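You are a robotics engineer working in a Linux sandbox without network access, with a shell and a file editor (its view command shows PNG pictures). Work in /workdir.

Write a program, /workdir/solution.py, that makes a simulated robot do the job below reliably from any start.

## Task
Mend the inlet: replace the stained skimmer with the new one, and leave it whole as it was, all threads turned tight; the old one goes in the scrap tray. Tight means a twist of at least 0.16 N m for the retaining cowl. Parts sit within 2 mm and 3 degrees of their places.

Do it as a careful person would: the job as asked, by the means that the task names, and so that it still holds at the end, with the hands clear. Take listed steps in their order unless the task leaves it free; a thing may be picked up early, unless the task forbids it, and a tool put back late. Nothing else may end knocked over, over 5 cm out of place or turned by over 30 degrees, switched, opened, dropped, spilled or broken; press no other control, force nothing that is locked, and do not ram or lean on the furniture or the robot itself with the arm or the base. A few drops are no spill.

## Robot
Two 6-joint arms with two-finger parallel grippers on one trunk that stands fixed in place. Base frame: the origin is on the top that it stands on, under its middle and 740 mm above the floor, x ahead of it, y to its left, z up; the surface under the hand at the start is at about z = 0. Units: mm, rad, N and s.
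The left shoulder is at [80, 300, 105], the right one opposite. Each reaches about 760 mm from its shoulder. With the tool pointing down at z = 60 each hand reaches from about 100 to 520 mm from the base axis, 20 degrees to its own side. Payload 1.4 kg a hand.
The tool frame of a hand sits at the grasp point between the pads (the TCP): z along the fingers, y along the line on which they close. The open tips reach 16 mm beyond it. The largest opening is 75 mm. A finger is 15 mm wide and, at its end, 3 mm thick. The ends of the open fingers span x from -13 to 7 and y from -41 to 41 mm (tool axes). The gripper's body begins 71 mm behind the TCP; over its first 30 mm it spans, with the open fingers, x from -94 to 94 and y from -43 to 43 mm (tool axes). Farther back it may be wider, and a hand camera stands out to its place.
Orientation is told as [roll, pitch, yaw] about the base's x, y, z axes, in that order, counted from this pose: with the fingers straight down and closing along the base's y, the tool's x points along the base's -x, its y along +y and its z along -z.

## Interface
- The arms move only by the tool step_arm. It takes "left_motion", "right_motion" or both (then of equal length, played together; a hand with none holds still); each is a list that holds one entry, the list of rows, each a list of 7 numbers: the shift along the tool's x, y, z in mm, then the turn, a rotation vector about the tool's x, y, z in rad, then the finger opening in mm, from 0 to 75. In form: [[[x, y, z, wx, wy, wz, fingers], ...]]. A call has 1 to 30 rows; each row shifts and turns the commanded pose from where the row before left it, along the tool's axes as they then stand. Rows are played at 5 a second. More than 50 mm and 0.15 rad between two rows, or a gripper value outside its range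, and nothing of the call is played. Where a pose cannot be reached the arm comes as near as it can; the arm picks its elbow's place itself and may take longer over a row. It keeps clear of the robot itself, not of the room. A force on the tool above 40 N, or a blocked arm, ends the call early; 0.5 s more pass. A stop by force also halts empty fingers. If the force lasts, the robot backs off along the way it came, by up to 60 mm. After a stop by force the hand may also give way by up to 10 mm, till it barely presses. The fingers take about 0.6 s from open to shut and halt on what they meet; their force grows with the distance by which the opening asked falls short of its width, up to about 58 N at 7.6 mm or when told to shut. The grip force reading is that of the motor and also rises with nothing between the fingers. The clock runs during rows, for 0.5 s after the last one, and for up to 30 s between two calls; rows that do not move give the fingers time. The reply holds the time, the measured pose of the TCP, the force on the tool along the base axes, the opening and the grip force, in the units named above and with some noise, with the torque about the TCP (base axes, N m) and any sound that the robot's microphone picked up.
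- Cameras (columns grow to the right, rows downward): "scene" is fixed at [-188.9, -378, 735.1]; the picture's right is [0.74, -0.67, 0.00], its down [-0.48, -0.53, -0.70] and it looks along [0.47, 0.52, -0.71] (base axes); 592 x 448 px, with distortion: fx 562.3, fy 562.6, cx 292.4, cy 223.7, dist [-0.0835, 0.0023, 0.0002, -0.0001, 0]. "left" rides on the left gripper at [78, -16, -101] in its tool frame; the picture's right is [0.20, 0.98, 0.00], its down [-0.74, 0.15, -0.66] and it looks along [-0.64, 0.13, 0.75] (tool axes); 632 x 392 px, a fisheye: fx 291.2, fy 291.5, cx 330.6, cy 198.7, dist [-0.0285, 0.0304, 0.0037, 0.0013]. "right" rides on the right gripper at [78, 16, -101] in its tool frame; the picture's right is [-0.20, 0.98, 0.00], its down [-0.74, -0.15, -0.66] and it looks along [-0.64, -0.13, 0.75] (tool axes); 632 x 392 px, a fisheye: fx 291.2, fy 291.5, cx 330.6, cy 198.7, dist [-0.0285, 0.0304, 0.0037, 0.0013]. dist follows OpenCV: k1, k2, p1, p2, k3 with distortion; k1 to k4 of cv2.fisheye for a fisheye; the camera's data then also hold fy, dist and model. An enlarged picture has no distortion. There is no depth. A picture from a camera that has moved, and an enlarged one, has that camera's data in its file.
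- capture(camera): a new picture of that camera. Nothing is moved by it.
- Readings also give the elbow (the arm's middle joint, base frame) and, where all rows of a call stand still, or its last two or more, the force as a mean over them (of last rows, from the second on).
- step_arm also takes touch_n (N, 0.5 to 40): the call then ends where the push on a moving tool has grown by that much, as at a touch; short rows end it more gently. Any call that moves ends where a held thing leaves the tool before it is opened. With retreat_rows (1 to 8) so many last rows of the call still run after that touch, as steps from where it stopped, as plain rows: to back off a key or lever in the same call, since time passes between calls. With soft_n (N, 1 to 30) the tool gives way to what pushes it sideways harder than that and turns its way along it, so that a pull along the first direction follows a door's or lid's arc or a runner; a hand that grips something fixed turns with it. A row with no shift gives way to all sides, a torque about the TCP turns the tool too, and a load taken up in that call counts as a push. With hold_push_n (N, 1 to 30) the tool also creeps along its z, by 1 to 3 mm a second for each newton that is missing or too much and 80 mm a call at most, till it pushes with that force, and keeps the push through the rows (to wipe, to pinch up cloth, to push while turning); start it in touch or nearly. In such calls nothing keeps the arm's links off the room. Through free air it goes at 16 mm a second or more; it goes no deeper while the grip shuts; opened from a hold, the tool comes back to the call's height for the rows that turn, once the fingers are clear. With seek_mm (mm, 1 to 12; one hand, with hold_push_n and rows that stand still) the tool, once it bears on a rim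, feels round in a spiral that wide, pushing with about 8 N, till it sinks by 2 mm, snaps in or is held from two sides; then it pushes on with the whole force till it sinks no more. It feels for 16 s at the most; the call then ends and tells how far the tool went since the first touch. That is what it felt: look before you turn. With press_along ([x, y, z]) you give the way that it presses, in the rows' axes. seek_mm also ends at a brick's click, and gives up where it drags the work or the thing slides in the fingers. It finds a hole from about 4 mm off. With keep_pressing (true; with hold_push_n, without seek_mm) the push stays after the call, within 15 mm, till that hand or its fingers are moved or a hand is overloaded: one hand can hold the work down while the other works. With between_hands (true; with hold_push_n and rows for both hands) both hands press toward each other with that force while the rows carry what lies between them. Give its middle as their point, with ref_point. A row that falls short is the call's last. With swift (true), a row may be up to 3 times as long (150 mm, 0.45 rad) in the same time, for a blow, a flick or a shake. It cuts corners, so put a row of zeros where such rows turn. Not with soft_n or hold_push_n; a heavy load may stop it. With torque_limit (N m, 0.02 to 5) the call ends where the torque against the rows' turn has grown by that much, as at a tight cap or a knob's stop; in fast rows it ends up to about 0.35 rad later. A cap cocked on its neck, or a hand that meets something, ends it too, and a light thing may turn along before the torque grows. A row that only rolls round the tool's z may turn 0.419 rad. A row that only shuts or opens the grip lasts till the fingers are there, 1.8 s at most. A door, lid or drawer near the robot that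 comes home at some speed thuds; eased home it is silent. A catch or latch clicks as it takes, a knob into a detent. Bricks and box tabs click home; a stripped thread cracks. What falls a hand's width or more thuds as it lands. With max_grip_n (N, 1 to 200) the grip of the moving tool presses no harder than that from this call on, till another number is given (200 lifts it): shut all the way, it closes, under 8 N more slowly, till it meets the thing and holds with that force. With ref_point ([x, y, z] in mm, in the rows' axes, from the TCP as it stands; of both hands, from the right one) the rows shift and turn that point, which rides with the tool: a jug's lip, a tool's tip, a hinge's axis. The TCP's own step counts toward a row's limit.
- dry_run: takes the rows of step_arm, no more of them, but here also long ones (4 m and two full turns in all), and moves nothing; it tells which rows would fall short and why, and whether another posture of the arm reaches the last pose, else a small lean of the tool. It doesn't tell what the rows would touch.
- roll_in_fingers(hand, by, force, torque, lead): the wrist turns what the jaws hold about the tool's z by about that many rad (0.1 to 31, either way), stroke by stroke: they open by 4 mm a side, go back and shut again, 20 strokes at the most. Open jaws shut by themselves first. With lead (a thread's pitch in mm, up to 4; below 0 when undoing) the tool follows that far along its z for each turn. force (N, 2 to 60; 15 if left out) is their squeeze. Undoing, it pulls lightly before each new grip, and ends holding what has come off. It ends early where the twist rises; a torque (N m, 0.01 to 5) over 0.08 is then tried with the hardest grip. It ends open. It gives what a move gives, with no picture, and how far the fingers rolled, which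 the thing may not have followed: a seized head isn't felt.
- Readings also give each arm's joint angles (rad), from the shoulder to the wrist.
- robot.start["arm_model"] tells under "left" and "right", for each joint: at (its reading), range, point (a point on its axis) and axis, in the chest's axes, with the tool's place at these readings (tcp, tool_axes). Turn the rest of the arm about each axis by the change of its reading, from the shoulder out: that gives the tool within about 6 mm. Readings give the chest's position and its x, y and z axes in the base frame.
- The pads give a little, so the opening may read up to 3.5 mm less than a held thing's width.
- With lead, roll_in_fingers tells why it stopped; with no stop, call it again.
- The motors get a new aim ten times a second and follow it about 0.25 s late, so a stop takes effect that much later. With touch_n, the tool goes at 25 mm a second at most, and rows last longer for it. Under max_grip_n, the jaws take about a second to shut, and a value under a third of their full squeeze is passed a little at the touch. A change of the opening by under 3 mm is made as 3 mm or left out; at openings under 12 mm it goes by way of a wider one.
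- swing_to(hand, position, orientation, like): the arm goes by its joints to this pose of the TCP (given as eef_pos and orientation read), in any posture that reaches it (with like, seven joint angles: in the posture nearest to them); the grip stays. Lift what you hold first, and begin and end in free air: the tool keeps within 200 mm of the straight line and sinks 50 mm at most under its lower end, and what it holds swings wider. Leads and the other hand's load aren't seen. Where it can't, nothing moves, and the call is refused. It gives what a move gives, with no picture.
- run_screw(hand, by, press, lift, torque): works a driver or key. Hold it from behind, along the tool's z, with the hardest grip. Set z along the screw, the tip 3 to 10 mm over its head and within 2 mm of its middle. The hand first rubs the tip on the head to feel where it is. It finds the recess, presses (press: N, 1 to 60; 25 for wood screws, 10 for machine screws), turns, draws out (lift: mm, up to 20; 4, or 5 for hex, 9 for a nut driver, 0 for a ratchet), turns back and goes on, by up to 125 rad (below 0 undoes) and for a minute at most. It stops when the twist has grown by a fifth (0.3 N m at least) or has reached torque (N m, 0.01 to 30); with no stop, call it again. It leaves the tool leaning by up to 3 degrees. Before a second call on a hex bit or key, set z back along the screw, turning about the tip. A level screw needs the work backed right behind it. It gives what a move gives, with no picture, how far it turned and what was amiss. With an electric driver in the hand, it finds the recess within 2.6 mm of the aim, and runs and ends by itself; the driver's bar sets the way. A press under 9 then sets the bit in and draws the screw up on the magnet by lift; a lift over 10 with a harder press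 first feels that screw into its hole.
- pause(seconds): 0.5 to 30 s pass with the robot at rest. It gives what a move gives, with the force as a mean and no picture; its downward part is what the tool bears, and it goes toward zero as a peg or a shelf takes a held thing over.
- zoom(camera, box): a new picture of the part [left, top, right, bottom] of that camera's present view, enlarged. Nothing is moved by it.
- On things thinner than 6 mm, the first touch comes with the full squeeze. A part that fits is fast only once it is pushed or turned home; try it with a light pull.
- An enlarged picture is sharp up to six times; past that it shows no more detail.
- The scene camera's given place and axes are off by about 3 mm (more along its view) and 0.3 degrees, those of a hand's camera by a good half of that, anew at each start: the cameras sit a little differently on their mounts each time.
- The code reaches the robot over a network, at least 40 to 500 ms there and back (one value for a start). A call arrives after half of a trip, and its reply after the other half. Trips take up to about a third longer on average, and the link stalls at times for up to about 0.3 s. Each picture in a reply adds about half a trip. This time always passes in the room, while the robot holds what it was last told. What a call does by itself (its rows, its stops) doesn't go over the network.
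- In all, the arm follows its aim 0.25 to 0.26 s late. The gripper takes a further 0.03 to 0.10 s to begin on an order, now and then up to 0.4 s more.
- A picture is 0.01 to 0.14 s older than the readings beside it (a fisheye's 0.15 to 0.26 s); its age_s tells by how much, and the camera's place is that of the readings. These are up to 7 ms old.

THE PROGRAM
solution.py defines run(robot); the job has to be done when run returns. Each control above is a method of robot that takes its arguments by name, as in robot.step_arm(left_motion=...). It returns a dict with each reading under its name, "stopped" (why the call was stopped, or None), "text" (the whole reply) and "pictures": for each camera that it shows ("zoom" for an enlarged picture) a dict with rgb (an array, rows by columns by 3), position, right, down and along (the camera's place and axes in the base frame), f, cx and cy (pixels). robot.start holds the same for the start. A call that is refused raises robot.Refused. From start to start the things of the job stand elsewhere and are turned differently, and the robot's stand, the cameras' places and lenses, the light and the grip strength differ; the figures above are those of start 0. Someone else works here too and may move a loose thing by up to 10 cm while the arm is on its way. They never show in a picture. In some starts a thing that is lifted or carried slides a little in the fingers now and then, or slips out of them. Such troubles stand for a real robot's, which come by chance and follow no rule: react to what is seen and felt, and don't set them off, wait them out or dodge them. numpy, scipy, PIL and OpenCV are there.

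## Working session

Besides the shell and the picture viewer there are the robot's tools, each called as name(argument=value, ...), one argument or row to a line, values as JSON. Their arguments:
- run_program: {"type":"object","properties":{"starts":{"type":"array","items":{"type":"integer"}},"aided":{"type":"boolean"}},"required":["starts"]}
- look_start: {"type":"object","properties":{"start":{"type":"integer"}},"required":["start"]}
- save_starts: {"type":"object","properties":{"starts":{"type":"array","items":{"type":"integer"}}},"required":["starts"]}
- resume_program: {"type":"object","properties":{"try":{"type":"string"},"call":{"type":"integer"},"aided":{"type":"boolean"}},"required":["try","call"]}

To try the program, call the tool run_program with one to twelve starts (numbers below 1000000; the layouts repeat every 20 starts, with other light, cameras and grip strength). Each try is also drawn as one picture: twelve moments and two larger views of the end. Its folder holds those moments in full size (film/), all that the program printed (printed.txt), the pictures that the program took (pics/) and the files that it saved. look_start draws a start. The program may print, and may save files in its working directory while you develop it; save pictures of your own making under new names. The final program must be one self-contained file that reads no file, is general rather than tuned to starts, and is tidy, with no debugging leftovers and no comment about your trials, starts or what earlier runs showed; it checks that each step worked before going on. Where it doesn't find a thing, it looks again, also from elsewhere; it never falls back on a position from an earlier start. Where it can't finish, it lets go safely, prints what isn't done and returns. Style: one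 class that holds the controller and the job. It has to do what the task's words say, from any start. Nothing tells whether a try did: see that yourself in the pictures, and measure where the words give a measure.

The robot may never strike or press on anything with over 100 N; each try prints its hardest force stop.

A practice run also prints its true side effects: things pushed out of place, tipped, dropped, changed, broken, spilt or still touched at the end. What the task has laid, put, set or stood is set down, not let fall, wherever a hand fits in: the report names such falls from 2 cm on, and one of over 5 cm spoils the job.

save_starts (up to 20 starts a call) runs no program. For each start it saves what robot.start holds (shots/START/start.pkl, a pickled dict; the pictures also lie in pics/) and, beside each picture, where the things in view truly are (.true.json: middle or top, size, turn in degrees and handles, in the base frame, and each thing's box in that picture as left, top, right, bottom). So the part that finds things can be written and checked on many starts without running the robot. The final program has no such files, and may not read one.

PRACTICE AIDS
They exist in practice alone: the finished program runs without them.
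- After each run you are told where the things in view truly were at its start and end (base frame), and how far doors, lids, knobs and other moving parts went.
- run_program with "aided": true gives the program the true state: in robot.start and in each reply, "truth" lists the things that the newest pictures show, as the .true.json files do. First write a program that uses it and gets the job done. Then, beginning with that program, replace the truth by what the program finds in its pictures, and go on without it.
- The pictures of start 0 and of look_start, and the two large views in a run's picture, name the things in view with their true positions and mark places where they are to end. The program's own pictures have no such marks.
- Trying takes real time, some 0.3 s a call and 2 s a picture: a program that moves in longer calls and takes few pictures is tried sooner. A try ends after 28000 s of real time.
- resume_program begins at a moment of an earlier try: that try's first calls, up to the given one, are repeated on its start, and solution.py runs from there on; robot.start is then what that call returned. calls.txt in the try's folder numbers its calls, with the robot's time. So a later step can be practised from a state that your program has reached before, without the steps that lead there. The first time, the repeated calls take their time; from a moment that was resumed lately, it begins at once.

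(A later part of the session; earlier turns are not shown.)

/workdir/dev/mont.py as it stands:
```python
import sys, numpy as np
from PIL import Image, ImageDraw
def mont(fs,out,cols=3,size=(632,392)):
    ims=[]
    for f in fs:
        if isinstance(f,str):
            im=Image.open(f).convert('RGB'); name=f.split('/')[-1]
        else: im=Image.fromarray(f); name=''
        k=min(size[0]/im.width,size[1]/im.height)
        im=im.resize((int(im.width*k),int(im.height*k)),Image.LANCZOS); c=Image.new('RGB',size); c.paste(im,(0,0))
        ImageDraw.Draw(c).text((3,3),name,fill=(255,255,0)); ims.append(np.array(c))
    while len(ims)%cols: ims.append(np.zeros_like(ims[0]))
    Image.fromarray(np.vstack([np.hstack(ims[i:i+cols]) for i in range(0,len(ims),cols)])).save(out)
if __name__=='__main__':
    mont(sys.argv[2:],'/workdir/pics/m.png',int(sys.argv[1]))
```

```bash
cd /workdir/dev; cat build.py; echo ------; cat devtail.py; echo ------; cat e_drop.py; echo -----; cat ed.py; echo -----; cat t17.py; echo ----; cat t14.py; echo ----; cat scan.py; cat off.py
```

```text
import sys,pickle,zlib,base64
# build.py core exp [run call]
s=open(sys.argv[1]).read().split('\n\ndef run(')[0]+open('devtail.py').read()+open(sys.argv[2]).read()
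if len(sys.argv)>3:
    sn=pickle.load(open(f'../runs/{sys.argv[3]}/snaps.pkl','rb'))[int(sys.argv[4])]
    s+='\nSNAP=%r\n'%base64.b64encode(zlib.compress(sn))
open('../solution.py','w').write(s)
------

import pickle,time,traceback
T0=time.time()
np.set_printoptions(precision=2,suppress=True,linewidth=200)
_spot=spot; _sweep=sweep; LAST={}
def spot(*a,**k):
    r=_spot(*a,**k); LAST['spot']=r; return r
def sweep(*a,**k):
    r=_sweep(*a,**k); LAST['sweep']=r; return r
class Dev(InletJob):
    def __init__(s,robot):
        s.log=[]; s.out=open('dev.txt','w'); s.snaps={}; s.depth=0
        if 'SNAP' in globals():
            import base64,zlib
            s.__dict__.update(pickle.loads(zlib.decompress(base64.b64decode(SNAP)))); s.robot=robot
            for p in s.lens.values(): p['rgb']=np.zeros(p['rgb'],np.uint8)
            s.base=s.__dict__.get('total',0)
        else:
            s.base=0
            super().__init__(robot)
    def snap(s):
        d={k:v for k,v in s.__dict__.items() if k not in('robot','log','out','snaps','base','depth')}
        d['state']={k:v for k,v in s.state.items() if k!='pictures'}
        d['lens']={c:{**p,'rgb':p['rgb'].shape} for c,p in s.lens.items()}
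        d['total']=s.n()
        s.snaps[d['total']]=pickle.dumps(d)
    def n(s): return s.base+len(s.log)
    def say(s,*a): print('#%d t%.0f'%(s.n(),s.state['clock']),*a,file=s.out,flush=True)
    def call(s,name,**k):
        s.snap(); r=super().call(name,**k)
        s.log.append((name,k,{**r,'pictures':{c:{**p,'rgb':cv2.imencode('.jpg',p['rgb'],[cv2.IMWRITE_JPEG_QUALITY,95,cv2.IMWRITE_JPEG_SAMPLING_FACTOR,cv2.IMWRITE_JPEG_SAMPLING_FACTOR_444])[1]} for c,p in r.get('pictures',{}).items()}}))
        if name not in('capture','zoom'):
            h='left' if 'left_motion' in k else 'right'
            extra=[l[:110] for l in r['text'].split('\n') if not l.startswith(('left_','right_','chest','clock','left joints','right joints')) and 'by as much as was asked' not in l]
            s.show(h,'  . %d rows %s'%(len(k[h+'_motion'][0]),' '.join('%s=%.3g'%(a[:8],b) for a,b in k.items() if 'motion' not in a)))
            if extra: s.say('  NOTE',extra)
        return r
    def show(s,h,tag=''):
        T=s.tool(h); L=s.state; e=np.degrees(Rotation.from_matrix(T[:3,:3]@DOWN).as_euler('xyz'))
        s.say(tag,h[0],T[:3,3].round(1),e.round(1),'F',L[h+'_force'],L[h+'_torque'][2],'w',L[h+'_width'],L[h+'_grip_force'],'q%.2f'%L[h+'_joint angles'][4])
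    def fit(s,view,name,guess,*a,**k):
        r=super().fit(view,name,guess,*a,**k); pose,oe,cov=LAST['spot']
        t=[t for t in s.state.get('truth',[]) if t['name']=={UPPER:'white spacer ring'}.get(name,name) and 'centre' in t]
        s.say('  fit',name[:9],'ok' if r[0] is not None else 'FAIL','%.2f/%d'%(oe.mean(),oe.sum()),pose[:3,3].round(1),'d',(pose[:3,3]-guess[:3,3]).round(1),'tilt %.1f yaw %.1f'%(np.degrees(tilt(pose)),np.degrees(heading(pose))),
              *(['true',t[0]['centre'][:2],t[0]['foot_top_z'][0],t[0]['tilt'],t[0]['yaw']] if t else []))
        im=view['rgb'].copy()
        for u in outline(view,pose,s.model(view,name)(pose))[0]:
            if np.abs(u).max()<3000: cv2.circle(im,(int(round(u[0])),int(round(u[1]))),1,(0,255,0) if r[0] is not None else (255,0,0),-1)
        cv2.imwrite('s%04d.jpg'%s.n(),im[...,::-1],[cv2.IMWRITE_JPEG_QUALITY,80])
        return r
    def scan(s,view,name,*a):
        r=super().scan(view,name,*a); s.say('  scan',name,'%.2f'%LAST['sweep'][0][0],[p[:3,3].round().tolist() for p in r]); return r
    def learn(s,h,x):
        r=super().learn(h,x); s.say('  learn %.1f'%r,np.degrees(s.errors[h][:9]).round(1),s.errors[h][15:].round(),s.poses[BLOCK][:2,3]); return r
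    def save(s):
        s.snap(); pickle.dump((s.robot.start,s.log),open('log.pkl','wb')); pickle.dump(s.snaps,open('snaps.pkl','wb')); s.say('real %.0f cpu %.0f'%(time.time()-T0,time.process_time()))
def _mind(s,h):
    try: InletJob.mind_load(s,h)
    except RuntimeError as e: s.say('!! SLIP',repr(e)); raise
Dev.mind_load=_mind
def _wrap(n):
    def f(s,*a,**k):
        s.say('>',n,*[x if isinstance(x,str) else np.round(x,2) for x in a if isinstance(x,(str,float)) or getattr(x,'shape',0)==(3,)])
        try: r=getattr(InletJob,n)(s,*a,**k)
        except Exception as e: s.say('!!',n,repr(e)); raise
        if r is not None and not isinstance(r,np.ndarray) or n=='free_place': s.say('<',n,r)
        return r
    setattr(Dev,n,f)
for _n in WRAP if 'WRAP' in globals() else 'find_inlet calibrate straddle raise_off set_down free_place seat fit_part scrap_skimmer put_aside cowl_rise unscrew_cowl screw_cowl tighten_cowl turn_cowl let_go survey remove_skimmer fit_skimmer put_down spacer_held'.split(): _wrap(_n)
def run(robot):
    d=Dev(robot)
    try: exp(d)
    finally: d.save()
------
NAMES=['white spacer ring','sampling cone','beige insulator ring','gas cone','retaining cowl','new skimmer','stained skimmer']
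def shots(d,hand,centre,names):
    d.opening[hand]=75.
    d.move(hand,upright([*d.tool(hand)[:2,3],135],d.yaw(hand,d.tool(hand))))
    seen={}
    for x,y,yaw in ((0,0,0.),(0,60,-1.2),(0,-50,0.8),(30,0,-2.4)):
        place=np.array([max(165,centre[0]+x),centre[1]+y,125.])
        d.travel(hand,upright(place,yaw*SIDE[hand]))
        d.view(hand)
        for t in d.state.get('truth',[]):
            if 'centre' in t: seen[t['name']]=t
        for n,t in list(seen.items()):
            if any(w in n for w in names):
                d.view(hand,np.array(t['centre'])+ring(45,0,12)[:,:3]); d.say('zoom on',n)
    for n,t in seen.items():
        if any(w in n for w in names): print(n,t['centre'],'tilt',t['tilt'],'yaw',t['yaw'])
def drop(d,name,off,z,names):
    hand=d.held[name][0]; b=d.poses[BLOCK][:3,3]; p=d.where(name)[:3,3]; u=unit((p-b)*[1,1,0])
    foot=b*[1,1,0]+u*off+UP*z
    d.travel(hand,d.holding(name,foot,d.yaw(hand,d.tool(hand))))
    del d.held[name]; d.grip(hand,75.)
    shots(d,hand,foot,names)
def drop_on_way(d,hand,name,off,names,look=True):
    """carry a part toward the inlet on the usual path and let go where it is off mm from the axis"""
    b=d.poses[BLOCK][:3,3]
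    top=max([48]+[l+PARTS[p]['tiers'][-1][1] for p,l in d.built.items()])
    start=d.tool(hand); goal=d.holding(name,b+UP*(top+7),d.yaw(hand,start))
    poses=[start]+d.between(hand,start,goal,10.)
    h=np.array([d.safe_height(hand,p,7.) for p in poses]); h[[0,-1]]=np.maximum(h[[0,-1]],[start[2,3],goal[2,3]])
    h=np.minimum(np.maximum.accumulate(h),np.maximum.accumulate(h[::-1])[::-1]); o=np.arange(len(poses)); h=(h-8*np.abs(o-o[:,None])).max(1)
    poses=[moved(p,UP*(z-p[2,3])) for p,z in zip(poses,h)]
    d.move(hand,poses[0],6.,2.)
    poses=[p for p in poses if np.linalg.norm(p[:2,3]-b[:2])>off-5]
    d.play(hand,d.rows_through(hand,poses[1:])+d.still(hand,1))
    foot=d.where(name)[:3,3]; print('drop',name,'at',foot.round(),'off',np.linalg.norm(foot[:2]-b[:2]).round())
    del d.held[name]; d.grip(hand,75.)
    if look: shots(d,hand,foot,names)
-----
class Ed:
    def __init__(s,f='/workdir/dev/core5.py'): s.f=f; s.s=open(f).read()
    def __call__(s,a,b):
        assert s.s.count(a)==1,(s.s.count(a),a); s.s=s.s.replace(a,b)
    def method(s,name,new):
        import re
        m=re.search(r'^    (@staticmethod\n    )?def %s\(.*?(?=^    (?:def |@|# ----)|^def |\Z)'%name,s.s,re.S|re.M); assert m,name
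        s.s=s.s[:m.start()]+(new.strip('\n')+'\n\n' if new.strip() else '')+s.s[m.end():]
    def func(s,name,new):
        import re
        m=re.search(r'^def %s\(.*?(?=^(?:def |class |# ----))'%name,s.s,re.S|re.M); assert m,name
        s.s=s.s[:m.start()]+(new.strip('\n')+'\n\n\n' if new.strip() else '')+s.s[m.end():]
    def __enter__(s): return s
    def __exit__(s,t,*a):
        if t is None: compile(s.s,s.f,'exec'); open(s.f,'w').write(s.s)
-----
from t14 import items,TN,M,dots,mont,sys,np,pickle,time,cv2
from core5 import *
from multiprocessing import Pool
def job(a):
    run,n,name,t,v,c=a; t0=time.time(); cs=tumbled(v,name,c,12.); rows=[]
    for sc,pose in cs:
        tl=np.degrees(np.arccos(np.clip(pose[2,2],-1,1))); d=carry(pose,UP*PIECES[name]['tiers'][-1][1]/2)-t['centre']
        rows.append((sc,tl,*colour(v,name,pose,name)[:2],abs(tl-t['tilt'])<9 and np.linalg.norm(d-[-2,4.5,0])<7))
    g=[r for r in rows if r[4]]; b=[r for r in rows if not r[4]] or [(0,)*5]; fm=lambda r:'%.2f t%3.0f col %.1f %5.2f'%r[:4]
    pose=cs[0][1]; cur=looks_of(name,carry(inverse(pose),v['eye'][:3,3])); f='/tmp/o_%s_%d.jpg'%(run[:3],n); cv2.imwrite(f,dots(M,v,inverse(v['eye'])@pose,cur,cur[:,8]>0)[...,::-1])
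    return ' '.join([run[:3],str(n),name[:4],'%3d'%t['tilt'],'GOOD',fm(g[0]) if g else '-'*23,'| BAD',fm(b[0]), '' if g and g[0][0]>b[0][0] else '<<<','%.1fs'%(time.time()-t0)]),f
if __name__=='__main__':
  res=[]; rng=np.random.default_rng(0)
  for run in sys.argv[1:]:
    for n,kind,cam,j,v,z,truth in items(run):
        if z:
            t=truth[z]; name=TN[z]; c=np.array(t['centre'])+[-2,4,0]
            if v['free'].ravel()[pixel_index(v,project(v,carry(inverse(v['eye']),c)))]==0: continue
            res.append((run,n,name,t,v,c+rng.uniform(-4,4,3)))
  out=Pool(4).map(job,res); print('\n'.join(o[0] for o in out)); mont.mont([o[1] for o in out],'/workdir/pics/m.png',7,(280,280))
----
import sys,time; from off import *; import core5 as M; from core5 import *; import mont
def sphere(n):
    k=np.arange(n)+.5; t=np.arccos(1-2*k/n); a=k*2.39996
    return np.c_[-np.sin(a)*t,np.cos(a)*t,0*t]
def any_pose(view,name,centre,reach=12.):
    model=lambda pose: edges_from_any_side(name,carry(inverse(pose),view['eye'][:3,3]))
    poses=[frame(centre,t)@frame(-middle(name)) for t in sphere(400)]
    along=unit(centre-view['eye'][:3,3]); across=unit(np.cross(along,view['eye'][:3,1]))
    shifts=grid(steps(reach,1.2),steps(reach,1.2))@np.array([across,np.cross(along,across)])
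    out=[]
    for sc,pose in sweep(view,model,poses,shifts,1.2)[:10]:
        for reaches in ((2.5,1.5),(1.0,0.5,0)):
            pose,oe,cov=fit_edges(view,model(pose),pose,np.array([4,4,4,.12,.12,1e-4]),np.array(reaches)*pixels_per_mm(view,pose))
        s2=sweep(view,model,[pose],np.zeros((1,3)),0.6)[0][0]
        out.append((s2,oe.mean(),sc,pose))
    out.sort(key=lambda x:-x[0])
    return out,model
TN={'white spacer ring':SPACER,'sampling cone':SAMPLER,'beige insulator ring':INSULATOR,'gas cone':GAS,'retaining cowl':COWL,'new skimmer':NEW,'stained skimmer':OLD}
def items(run):
    st,log=pickle.load(open(f'/workdir/runs/{run}/log.pkl','rb')); base=min(pickle.load(open(f'/workdir/runs/{run}/snaps.pkl','rb')))
    zo={int(l.split()[0][1:]):l.split('zoom on ')[1].strip() for l in open(f'/workdir/runs/{run}/dev.txt') if 'zoom on' in l}
    truth={}
    for n,kind,cam,p,j in pictures(M,run):
        for t in log[n-base-1][2].get('truth',[]): truth[t['name']]=t
        view=j.__class__.view.__get__(j)
        j.call=lambda name,**k:{'pictures':{'zoom':p,cam:p}}
        yield n,kind,cam,j,j.view(cam),zo.get(n),dict(truth)
if __name__=='__main__':
  ims=[]
  for run in sys.argv[1:]:
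    for n,kind,cam,j,v,z,truth in items(run):
        if z:
            t=truth[z]; name=TN[z]; t0=time.time()
            out,model=any_pose(v,name,np.array(t['centre'])+[3,-3,0])
            s2,sh,sc,pose=out[0]; c=carry(pose,UP*PIECES[name]['tiers'][-1][1]/2)
            print(run,n,name,'score %.2f share %.2f coarse %.2f'%(s2,sh,sc),'d',(c-t['centre']).round(),'tilt %.0f true %d'%(np.degrees(np.arccos(pose[2,2])),t['tilt']),'others',[(round(o[0],2),round(np.degrees(np.arccos(o[3][2,2])))) for o in out[1:] if o[3][:3,2]@pose[:3,2]<.95][:2],'%.1fs'%(time.time()-t0))
            im=dots(M,v,inverse(v['eye'])@pose,model(pose)); f='/tmp/o_%s_%d.jpg'%(run[:3],n); cv2.imwrite(f,im[...,::-1]); ims.append(f)
  mont.mont(ims,'/workdir/pics/m.png',8,(245,245))
----
import sys,re,glob,numpy as np,ast
# summary of anomalies in runs
for d in sorted(glob.glob('/workdir/runs/%s_*'%sys.argv[1]),key=lambda s:int(s.split('start')[-1])):
    L=open(d+'/dev.txt').read().split('\n'); F=[]; sh={}; out=[]; lr=[]; tw=[]; tight=False; W=[]
    for l in L:
        g=re.search(r' F (\[.*?\]) (\S+) w (\S+) (\S+)',l)
        if g:
            if float(g[4])<2: F.append(np.linalg.norm(ast.literal_eval(g[1])))
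            if tight and float(g[4])>20: tw.append(float(g[2]))
            if 'max_grip' in l and 20<float(g[3])<45: W.append(g[3])
        g=re.search(r'fit (.{9}) ok (\S+)/(\d+)',l)
        if g: sh[g[1][:3]]=min(sh.get(g[1][:3],(9,0)),(float(g[2]),int(g[3])))
        g=re.search(r'learn (\S+)',l)
        if g: lr.append(float(g[1]))
        if '> tighten' in l: tight=True
        if 'FAIL' in l or '!!' in l or ('NOTE' in l and 'torque grew' not in l and 'push on' not in l and 'stops so far' not in l[:40]): out.append(l[:150])
    print(d.split('/')[-1],'Fopen95 %.1f max %.1f'%(np.percentile(F,95),max(F)),'learn',max(lr),{k:v[0] for k,v in sh.items()},'W',*W,'tw',tw[:30],L[-2])
    for l in out[:int(sys.argv[2]) if len(sys.argv)>2 else 5]: print('     ',l)
import pickle,sys,numpy as np,cv2,importlib
np.set_printoptions(precision=2,suppress=True,linewidth=200)
def restore(mod,run,n,snaps=None):
    snaps=snaps or pickle.load(open(f'/workdir/runs/{run}/snaps.pkl','rb'))
    j=mod.InletJob.__new__(mod.InletJob); j.__dict__.update(pickle.loads(snaps[n]))
    for p in j.lens.values(): p['rgb']=np.zeros(p['rgb'],np.uint8)
    return j
def pictures(mod,run):
    st,log=pickle.load(open(f'/workdir/runs/{run}/log.pkl','rb')); snaps=pickle.load(open(f'/workdir/runs/{run}/snaps.pkl','rb')); base=min(snaps)
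    for i,(name,k,r) in enumerate(log):
        if name in('zoom','capture'):
            p=list(r['pictures'].values())[0]
            if p['rgb'].ndim<3: p={**p,'rgb':cv2.imdecode(p['rgb'],1)}
            yield base+i+1,name,k['camera'],p,restore(mod,run,base+i,snaps)
def dots(mod,p,pose,curve,inl=None,im=None):
    im=p['rgb'].copy() if im is None else im
    inl=np.ones(len(curve),bool) if inl is None else inl
    for u,i in zip(mod.project(p,mod.carry(pose,curve[:,:3])),inl):
        if np.abs(u).max()<5000: cv2.circle(im,(int(round(u[0]*8)),int(round(u[1]*8))),8,(0,255,0) if i else (255,0,0),-1,cv2.LINE_AA,3)
    return im
```

```bash
cd /workdir/runs; ls; grep -H "SLIP" */dev.txt | cut -c1-140; echo; grep -n "SLIP" -B6 -A22 020_start46/dev.txt | cut -c1-190 | head -70
```

```text
002_start17
003_start0
004_start0
004_start4
005_start0
007_start0
008_start0
009_start0
010_start0
011_start0
012_start0
013_start0
014_start0
015_start0
016_start0
016_start17
017_start0
018_start0
018_start1
018_start12
018_start13
018_start18
018_start2
018_start5
018_start6
019_start22
019_start23
019_start24
019_start27
019_start28
019_start29
019_start30
019_start31
019_start32
019_start34
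019_start35
019_start36
020_start22
020_start31
020_start34
020_start40
020_start41
020_start42
020_start45
020_start46
020_start53
020_start57
020_start58
020_start59
021_start40
022_start40
020_start53/dev.txt:#141 t264 !! SLIP RuntimeError('the stained skimmer slipped out of the fingers')
020_start57/dev.txt:#246 t452 !! SLIP RuntimeError('the retaining cowl slipped out of the fingers')
```

```bash
cd /workdir/dev; cat full.py; cat t19.py | head -30; cat slides.py; cat txt.py; cat seg.sh
```

```text
def exp(d): d.mend()
import re,glob,sys; from off import *; import core5 as M; from core5 import *
from multiprocessing import Pool
NM={'stack of ':UPPER,'stained s':OLD,'new skimm':NEW,'retaining':COWL}
def ren(j):
    for d in (j.poses,j.built,j.held):
        for k in list(d): d[UPPER if k.startswith('stack of') else k]=d.pop(k)
def foot(view,pose,dz):
    pose=pose@frame(UP*dz); eye=carry(inverse(pose),view['eye'][:3,3])
    e=ring(19,0,90,mark=(LIGHT,0,1)); e=e[unit(e[:,:2])@unit(eye[:2])>.6]
    f=np.vstack([ring(19,h,90,mark=(LIGHT,0,-1)) for h in (2.5,4.5,6.5)]); f=f[unit(f[:,:2])@unit(eye[:2])>.6]
    sh=grid([0],[0],steps(1.,.33))
    a=sweep(view,lambda p:e,[pose],sh,.5)[0][0]; b=sweep(view,lambda p:np.vstack([e,f]),[pose],sh,.5)[0][0]
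    return a,b
def job(run):
    fits={}
    for l in open(f'/workdir/runs/{run}/dev.txt'):
        m=re.match(r'#(\d+) t\d+ +fit (.{9}) ok \S+ \[(.*?)\]',l)
        if m and m[2] in NM: fits[int(m[1])]=(NM[m[2]],np.array(m[3].split(),float))
    out=[]
    for n,kind,cam,p,j in pictures(M,run):
        if n in fits and cam!='scene' and n<400:
            name,pl=fits[n]
            if name==COWL and n%3: continue
            ren(j); j.call=lambda name,**k:{'pictures':{'zoom':p,cam:p}}; v=j.view(cam)
            pose,oe,_=fit_edges(v,j.model(v,name)(frame(pl)),frame(pl),np.array([1,1,1,.02,.02,1e-4]),(4,3,3))
            out.append((run,n,name,name in j.held,pl,{pc:colour(v,name,pose,pc) for pc in PARTS[name]['pieces']},(foot(v,pose,0),foot(v,pose,-9)) if name==UPPER else None,oe.mean()))
    return out
if __name__=='__main__':
    runs=[r.split('/')[-1] for r in sorted(glob.glob('/workdir/runs/020_*')+glob.glob('/workdir/runs/019_*'))]
    res=sum(Pool(2).map(job,runs),[]); pickle.dump(res,open('/tmp/col.pkl','wb'))
import sys,re,glob,numpy as np
# in-hand shifts and slack grips
for d in sorted(glob.glob('/workdir/runs/%s_*'%sys.argv[1]),key=lambda s:int(s.split('start')[-1])):
    L=open(d+'/dev.txt').read().split('\n'); gf=0; w=75; out=[]; shut=False; first=False
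    for l in L:
        g=re.search(r' w (\S+) (\S+) q',l)
        if g:
            w,gf=float(g[1]),float(g[2])
            if 'max_grip' in l and '6 rows' in l: shut=True; w0,g0=w,gf; first=True
            elif 'max_grip' in l: shut=False
            elif shut and (abs(w-w0)>0.5 or gf<0.8*g0): out.append('grip %s w %.1f->%.1f f %.0f->%.0f'%(l.split()[0],w0,w,g0,gf)); w0,g0=w,gf
        g=re.search(r'fit (ret|sta|new).{6} ok (\S+)/\d+ \[.*?\] d \[(.*?)\] tilt (\S+)',l)
        if g and shut:
            v=np.array(g[3].split(),float)
            if np.linalg.norm(v)>(2.6 if first or g[1]=='ret' else 1.2) or float(g[4])>1.8: out.append('%s %s d%s t%s'%(l.split()[0],g[1],v.tolist(),g[4]))
            first=False
    print(d.split('/')[-1],'; '.join(out)[:420])
import pickle,sys
s,log=pickle.load(open(f'/workdir/runs/{sys.argv[1]}/log.pkl','rb'))
for n in map(int,sys.argv[2:]):
    name,k,r=log[n-1]
    print(n,name,{a:b for a,b in k.items() if 'motion' not in a},'stopped=',r['stopped'])
    print('   ',' | '.join(l for l in r['text'].split('\n') if not l.startswith(('chest','left_elbow','right_elbow','left_joint','right_joint')))[:900])
# seg.sh RUN from-pattern N [exclude] [width]
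grep -v "${4:-@@@}" /workdir/runs/$1/dev.txt | grep -m1 -A$3 -- "$2" | cut -c1-${5:-165}
```

```bash
cd /workdir/runs; grep -n '!!' -B14 -A12 020_start46/dev.txt | cut -c1-200 | head -60; echo; cd ../dev; python3 slides.py 019; python3 slides.py 020; python3 slides.py 018
```

```text
272-#208 t378   . 3 rows touch_n=12.5 l [182.3  14.3  19. ] [-0.1  0.  32.9] F [-0.2, -0.4, 0.1] -0.02 w 53.8 0.0 q0.91
273-#209 t378   fit stack of  ok 0.86/150 [182.5  14.    1.4] d [-0.  -0.2 -0.1] tilt 1.1 yaw 3.2
274-#210 t381   . 6 rows max_grip=200 l [182.1  14.4  18.7] [-0.1  0.  32.9] F [-0.6, -0.2, 2.2] 0.0 w 37.2 51.7 q0.91
275-#210 t381 > raise_off stack of rings and cones
276-#211 t382   . 5 rows touch_n=12.5 l [181.8  14.4  22.8] [ 0.   0.1 32.9] F [0.2, 0.6, -2.8] -0.05 w 37.2 51.6 q0.93
277-#212 t384   . 2 rows touch_n=12.5 l [182.7  13.7  24. ] [-0.1  0.1 33. ] F [-0.1, 0.5, -2.4] 0.02 w 37.2 52.3 q0.93
278-#213 t384   fit stack of  ok 0.82/127 [182.7  13.7   6.8] d [-0.4  0.4  0.1] tilt 1.2 yaw 33.0
279-#213 t384 > spacer_held left
280-#214 t384 < spacer_held True
281-#214 t384 > seat stack of rings and cones 53.0
282-#215 t389   . 16 rows  l [290.1  85.4  90.8] [ 0.  -1.3 37.6] F [-0.8, 0.6, -0.6] 0.04 w 36.2 52.0 q1.20
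283-#216 t389   fit inlet blo ok 1.00/93 [291.5  87.7  -0.5] d [1.2 1.2 0.3] tilt 0.1 yaw -0.1
284-#217 t389   fit stack of  FAIL 0.11/16 [287.   87.1  68.7] d [-3.4  1.5 -4.9] tilt 5.1 yaw 37.6
285-#217 t389   fit stack of  FAIL 0.22/31 [290.2  82.8  62.7] d [ -0.2  -2.8 -10.8] tilt 17.5 yaw 37.4
286:#217 t389 !! seat RuntimeError('the stack of rings and cones has slid in the fingers')
287:#217 t389 !! fit_part RuntimeError('the stack of rings and cones has slid in the fingers')
288-#218 t389   fit stack of  FAIL 0.14/21 [287.   87.3  69.1] d [-3.4  1.7 -4.5] tilt 3.7 yaw 37.6
289-#218 t389   fit stack of  FAIL 0.15/18 [288.9  81.5  74.7] d [-1.5 -4.1  1.1] tilt 23.3 yaw 37.9
290-#218 t389 > put_down stack of rings and cones
291-#219 t401   . 2 rows touch_n=12.5 l [291.6  87.6  90.8] [ 0.1 -1.3 37.6] F [-0.8, -0.2, -0.1] -0.01 w 36.2 52.5 q1.21
292-#220 t407   . 29 rows touch_n=5 l [290.8  89.6  75.2] [ 0.  -0.7 37.6] F [-0.3, 0.7, 0.8] 0.02 w 36.2 52.0 q1.15
293-#221 t409   . 6 rows hold_pus=5 l [290.8  89.7  74.9] [-0.  -0.6 37.6] F [2.1, 0.6, 6.7] 0.02 w 36.2 52.3 q1.14
294-#222 t411   . 10 rows touch_n=5 l [290.6  88.8  75.3] [-0.1 -0.7 37.4] F [-0.1, 0.9, 1.8] -0.01 w 36.2 52.0 q1.14
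295-#223 t413   . 6 rows hold_pus=5 l [290.7  89.7  74.9] [-0.1 -0.6 37.5] F [0.6, -0.7, 6.1] 0.0 w 36.2 51.9 q1.14
296-#224 t414   . 10 rows touch_n=5 l [290.3  88.9  75.2] [-0.1 -0.6 37.4] F [0.4, -0.5, 0.3] 0.01 w 36.2 52.5 q1.14
297-#225 t416   . 6 rows hold_pus=5 l [290.9  89.7  75.1] [-0.1 -0.6 37.5] F [-0.6, -0.1, 3.6] 0.02 w 36.2 51.7 q1.14
298-#226 t418   . 4 rows max_grip=200 l [290.4  89.7  74. ] [-0.1 -0.7 37.5] F [0.1, 1.4, 0.0] -0.01 w 54.2 0.1 q1.14
299-#226 t418 > fit_part left stack of rings and cones
--
490-#332 t556   fit stack of  FAIL 0.15/28 [157.7  90.2   4.9] d [ 0.  -0.   1.5] tilt 24.0 yaw -1.5
491-#332 t556   fit stack of  FAIL 0.15/17 [175.8 102.    6.3] d [-0.4  1.7 -1.4] tilt 35.4 yaw 0.0
492-#333 t574   . 9 rows  l [290.1  95.4 136.2] [ 0.5 -0.2 -1.5] F [-0.8, 0.3, 0.4] 0.0 w 74.9 0.0 q1.41
493-#334 t574   scan stack of rings and cones 0.26 [[276.0, 85.0, 32.0], [308.0, 96.0, 32.0]]
494-#335 t574   fit stack of  FAIL 0.19/32 [282.4  87.1  56.6] d [-9.2 -0.6  4.1] tilt 0.5 yaw 0.0
495-#336 t574   fit stack of  FAIL 0.11/19 [280.9  87.   32.5] d [4.5 2.2 0.5] tilt 0.5 yaw 0.0
496-#337 t574   fit stack of  FAIL 0.07/12 [307.8  96.4  30.4] d [-0.6  0.4 -1.6] tilt 0.3 yaw -0.0
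497-#338 t574   fit stack of  FAIL 0.15/11 [298.1  94.8  60. ] d [-2.2  0.3  2.9] tilt 29.4 yaw 1.8
498-#338 t574   fit stack of  FAIL 0.15/11 [302.8  90.1  51.6] d [ 2.2  0.1 -5.4] tilt 28.0 yaw 0.2
499-#338 t574   fit stack of  FAIL 0.15/11 [298.   93.4  51.1] d [ 1.1 -1.9 -4.2] tilt 20.3 yaw -0.3
500-#338 t574   fit stack of  FAIL 0.23/16 [295.8  82.8  64.2] d [-1.6 -3.2  9.6] tilt 30.4 yaw -4.0
501-#339 t574   fit stack of  ok 0.45/37 [289.1  95.7  38.2] d [ 2.4  6.  -1.9] tilt 22.8 yaw 3.7
502-#340 t585   . 10 rows touch_n=12.5 l [280.8  87.9  66.1] [ -2.3 -22.4  47.4] F [-0.2, -0.2, 0.4] 0.01 w 74.9 0.1 q1.11
503-#341 t585   fit stack of  FAIL 0.09/15 [290.4  90.7  40.4] d [ 1.3 -5.   2.2] tilt 24.1 yaw 6.1
504:#341 t585 !! straddle RuntimeError('the fingers do not get round the stack of rings and cones')
505:#341 t585 !! fit_part RuntimeError('the fingers do not get round the stack of rings and cones')
506-#341 t585 > fit_part left stack of rings and cones
507-#341 t585 > straddle left stack of rings and cones
508-#342 t587   . 3 rows  l [279.6  88.4  87.7] [ -2.2 -22.4  47.3] F [0.0, 0.0, -0.2] 0.02 w 54.0 0.0 q1.19
509-#343 t588   . 2 rows  l [280.8  87.6  90.6] [ -2.5 -22.4  47.4] F [0.0, 0.5, 0.5] -0.01 w 54.0 0.1 q1.20
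510-#344 t590   . 4 rows  l [264.   75.5 115.9] [ -1.6 -22.6  47.5] F [-0.4, 0.1, 0.0] -0.03 w 54.0 0.0 q1.35
511-#345 t590   fit stack of  FAIL 0.10/18 [293.6  86.3  34.7] d [ 4.5 -9.4 -3.5] tilt 22.3 yaw 6.0
512-#346 t590   scan stack of rings and cones 0.25 [[286.0, 80.0, 32.0], [172.0, 121.0, 0.0], [281.0, 185.0, 0.0], [158.0, 164.0, 0.0]]
513-#347 t590   fit stack of  FAIL 0.12/22 [287.9  85.   59.9] d [-3.7 -2.8  7.4] tilt 1.4 yaw -0.0
514-#348 t590   fit stack of  FAIL 0.14/26 [284.9  79.6  24.5] d [-1.  -0.1 -7.5] tilt 2.3 yaw 0.0
515-#349 t590   fit stack of  FAIL 0.20/37 [175.  118.6   5.2] d [ 2.7 -2.7  5.2] tilt 1.5 yaw 0.0
516-#350 t590   fit stack of  FAIL 0.11/15 [288.  191.   -1.4] d [ 6.9  5.8 -1.4] tilt 1.3 yaw -0.0
517-#351 t590   fit stack of  FAIL 0.13/24 [152.4 164.    1. ] d [-5.5 -0.5  1. ] tilt 0.6 yaw 0.0
--
700-#448 t728   fit stack of  FAIL 0.11/16 [293.3 188.9  -5.9] d [ 3.7 10.6 -7.6] tilt 12.7 yaw -0.6
701-#449 t745   . 9 rows  l [289.2  95.  132.5] [ 0.2 -0.1 -1.1] F [-0.9, 0.0, -0.8] -0.01 w 74.9 0.1 q1.39

019_start22 #70 ret d[0.3, 1.7, 5.6] t0.3; grip #72 w 52.5->53.6 f 51->0; #73 ret d[-0.5, -1.1, -10.3] t3.2; grip #74 w 53.6->52.5 f 0->51
019_start23 #73 ret d[0.5, -1.3, 4.8] t0.2; #85 ret d[0.0, -0.2, -2.8] t0.6
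019_start24 #73 ret d[0.8, -0.2, 4.4] t0.7
019_start27 #73 ret d[-0.2, 0.9, 4.1] t0.2
019_start28 #71 ret d[0.2, 0.7, 5.3] t0.5
019_start29 #70 ret d[0.1, 0.1, 3.4] t0.5; grip #333 w 53.0->52.4 f 51->49
019_start30 #75 ret d[0.5, 0.4, 5.3] t0.8
019_start31 #73 ret d[-0.1, 0.8, 3.6] t0.4
019_start32 #71 ret d[-0.1, 0.8, 4.8] t1.0; grip #134 w 37.1->0.0 f 51->32; grip #135 w 0.0->54.2 f 32->0; #138 sta d[1.9, 0.9, -0.2] t0.2
019_start34 #102 ret d[-0.2, 1.0, 4.1] t0.3; grip #347 w 53.2->52.6 f 26->32
019_start35 #71 ret d[0.1, 1.5, 5.3] t0.5
019_start36 #72 ret d[0.3, -0.1, 5.3] t0.3
020_start22 #82 ret d[0.7, 0.8, 5.0] t0.4; #243 ret d[0.2, 0.3, -2.9] t1.2
020_start31 #84 ret d[-0.6, 1.5, 4.8] t0.3
020_start34 #88 ret d[0.8, 1.3, 4.9] t0.1
020_start40 #83 ret d[0.6, 0.1, 4.9] t0.5; grip #343 w 53.0->52.4 f 58->55
020_start41 #85 ret d[0.8, -0.1, 4.8] t0.4
020_start42 #87 ret d[-1.9, -0.3, 6.2] t0.9
020_start45 #84 ret d[0.7, 0.9, 4.1] t0.4; #250 ret d[-0.2, 0.1, -4.3] t0.6
020_start46 #85 ret d[-0.5, 0.2, 5.3] t0.6; #153 sta d[1.5, 0.1, 0.1] t2.6; grip #215 w 37.2->36.2 f 52->52
020_start53 #84 ret d[0.4, 0.5, 3.6] t0.5; grip #141 w 37.0->0.0 f 60->46; grip #142 w 0.0->54.1 f 46->0; grip #144 w 54.1->54.1 f 0->0; grip #146 w 54.1->75.0 f 0->0; #153 sta d[-0.4, -0.2, 3.0] t30.5; grip #154 w 75.0->54.0 f 0->0; #156 sta d[-0.6, 1.9, 3.7] t30.9; grip #157 w 54.0->54.0 f 0->0; #158 sta d[-1.2, 0.6, -0.6] t30.8; #161 sta d[0.4, -0.6, 0.4] t30.8
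020_start57 #83 ret d[0.6, 0.2, 4.2] t0.4; grip #246 w 53.0->0.0 f 57->44; grip #247 w 0.0->69.9 f 44->0; #249 ret d[-12.4, 0.9, 0.0] t0.4
020_start58 #91 ret d[0.0, 0.5, 6.3] t0.1; #276 ret d[-0.0, 0.3, -2.6] t0.8
020_start59 grip #38 w 53.0->52.4 f 58->55; #81 ret d[-0.1, 0.6, 4.2] t0.3
018_start0 #73 ret d[0.9, -0.2, 4.1] t0.4; #237 ret d[-0.9, -0.9, -3.3] t0.6
018_start1 #82 ret d[-0.1, 0.7, 4.8] t0.6
018_start2 #70 ret d[1.4, -0.0, 5.1] t0.3; grip #163 w 38.9->39.9 f 51->0; grip #164 w 39.9->0.0 f 0->39; grip #166 w 0.0->74.9 f 39->0; grip #167 w 74.9->74.9 f 0->0; grip #196 w 74.9->74.9 f 0->0; grip #274 w 74.9->53.8 f 0->0
018_start5 #72 ret d[0.6, 0.1, 5.0] t0.3
018_start6 #70 ret d[0.6, 0.0, 4.4] t0.5; grip #264 w 53.3->52.7 f 31->28
018_start12 #72 ret d[0.9, -0.0, 5.0] t0.9; #171 new d[0.3, 0.3, 0.1] t2.1; #208 new d[-0.2, 0.0, 0.1] t2.5; #245 new d[-0.1, 0.0, -0.1] t2.7; #280 new d[-0.2, 0.1, 0.1] t3.0; grip #312 w 39.3->28.7 f 51->51; grip #314 w 28.7->26.2 f 51->51; grip #319 w 26.2->54.4 f 51->0
018_start13 #75 ret d[0.7, 0.1, 3.9] t0.6; grip #344 w 53.1->52.5 f 59->58
018_start18 #72 ret d[-0.0, 0.7, 4.7] t0.5; grip #264 w 53.2->52.5 f 53->50
```

```bash
cd /workdir/dev; ls ../shots | head -30; ls ../runs/021_start40 | head; ls ../runs/021_start40/film; python3 -c "
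import mont,glob
f=[f'/workdir/shots/{i}/pics/'+x for i in range(0,20,2) for x in sorted(__import__('os').listdir(f'/workdir/shots/{i}/pics')) if x.endswith('scene.png')][:9]
print(f)
mont.mont(f,'/workdir/pics/m.png',3,(592,448))"
```

```text
0
1
10
11
12
13
14
15
16
17
18
19
2
20
21
22
23
24
25
26
27
28
29
3
30
31
32
33
34
35
calls.txt
dev.txt
film
film.png
log.pkl
pics
printed.txt
snaps.pkl
solution.py
00_0s.png
01_19s.png
02_43s.png
03_64s.png
04_86s.png
05_116s.png
06_154s.png
07_182s.png
08_217s.png
09_258s.png
10_322s.png
11_369s.png
['/workdir/shots/0/pics/000_scene.png', '/workdir/shots/2/pics/000_scene.png', '/workdir/shots/4/pics/000_scene.png', '/workdir/shots/6/pics/000_scene.png', '/workdir/shots/8/pics/000_scene.png', '/workdir/shots/10/pics/000_scene.png', '/workdir/shots/12/pics/000_scene.png', '/workdir/shots/14/pics/000_scene.png', '/workdir/shots/16/pics/000_scene.png']
```

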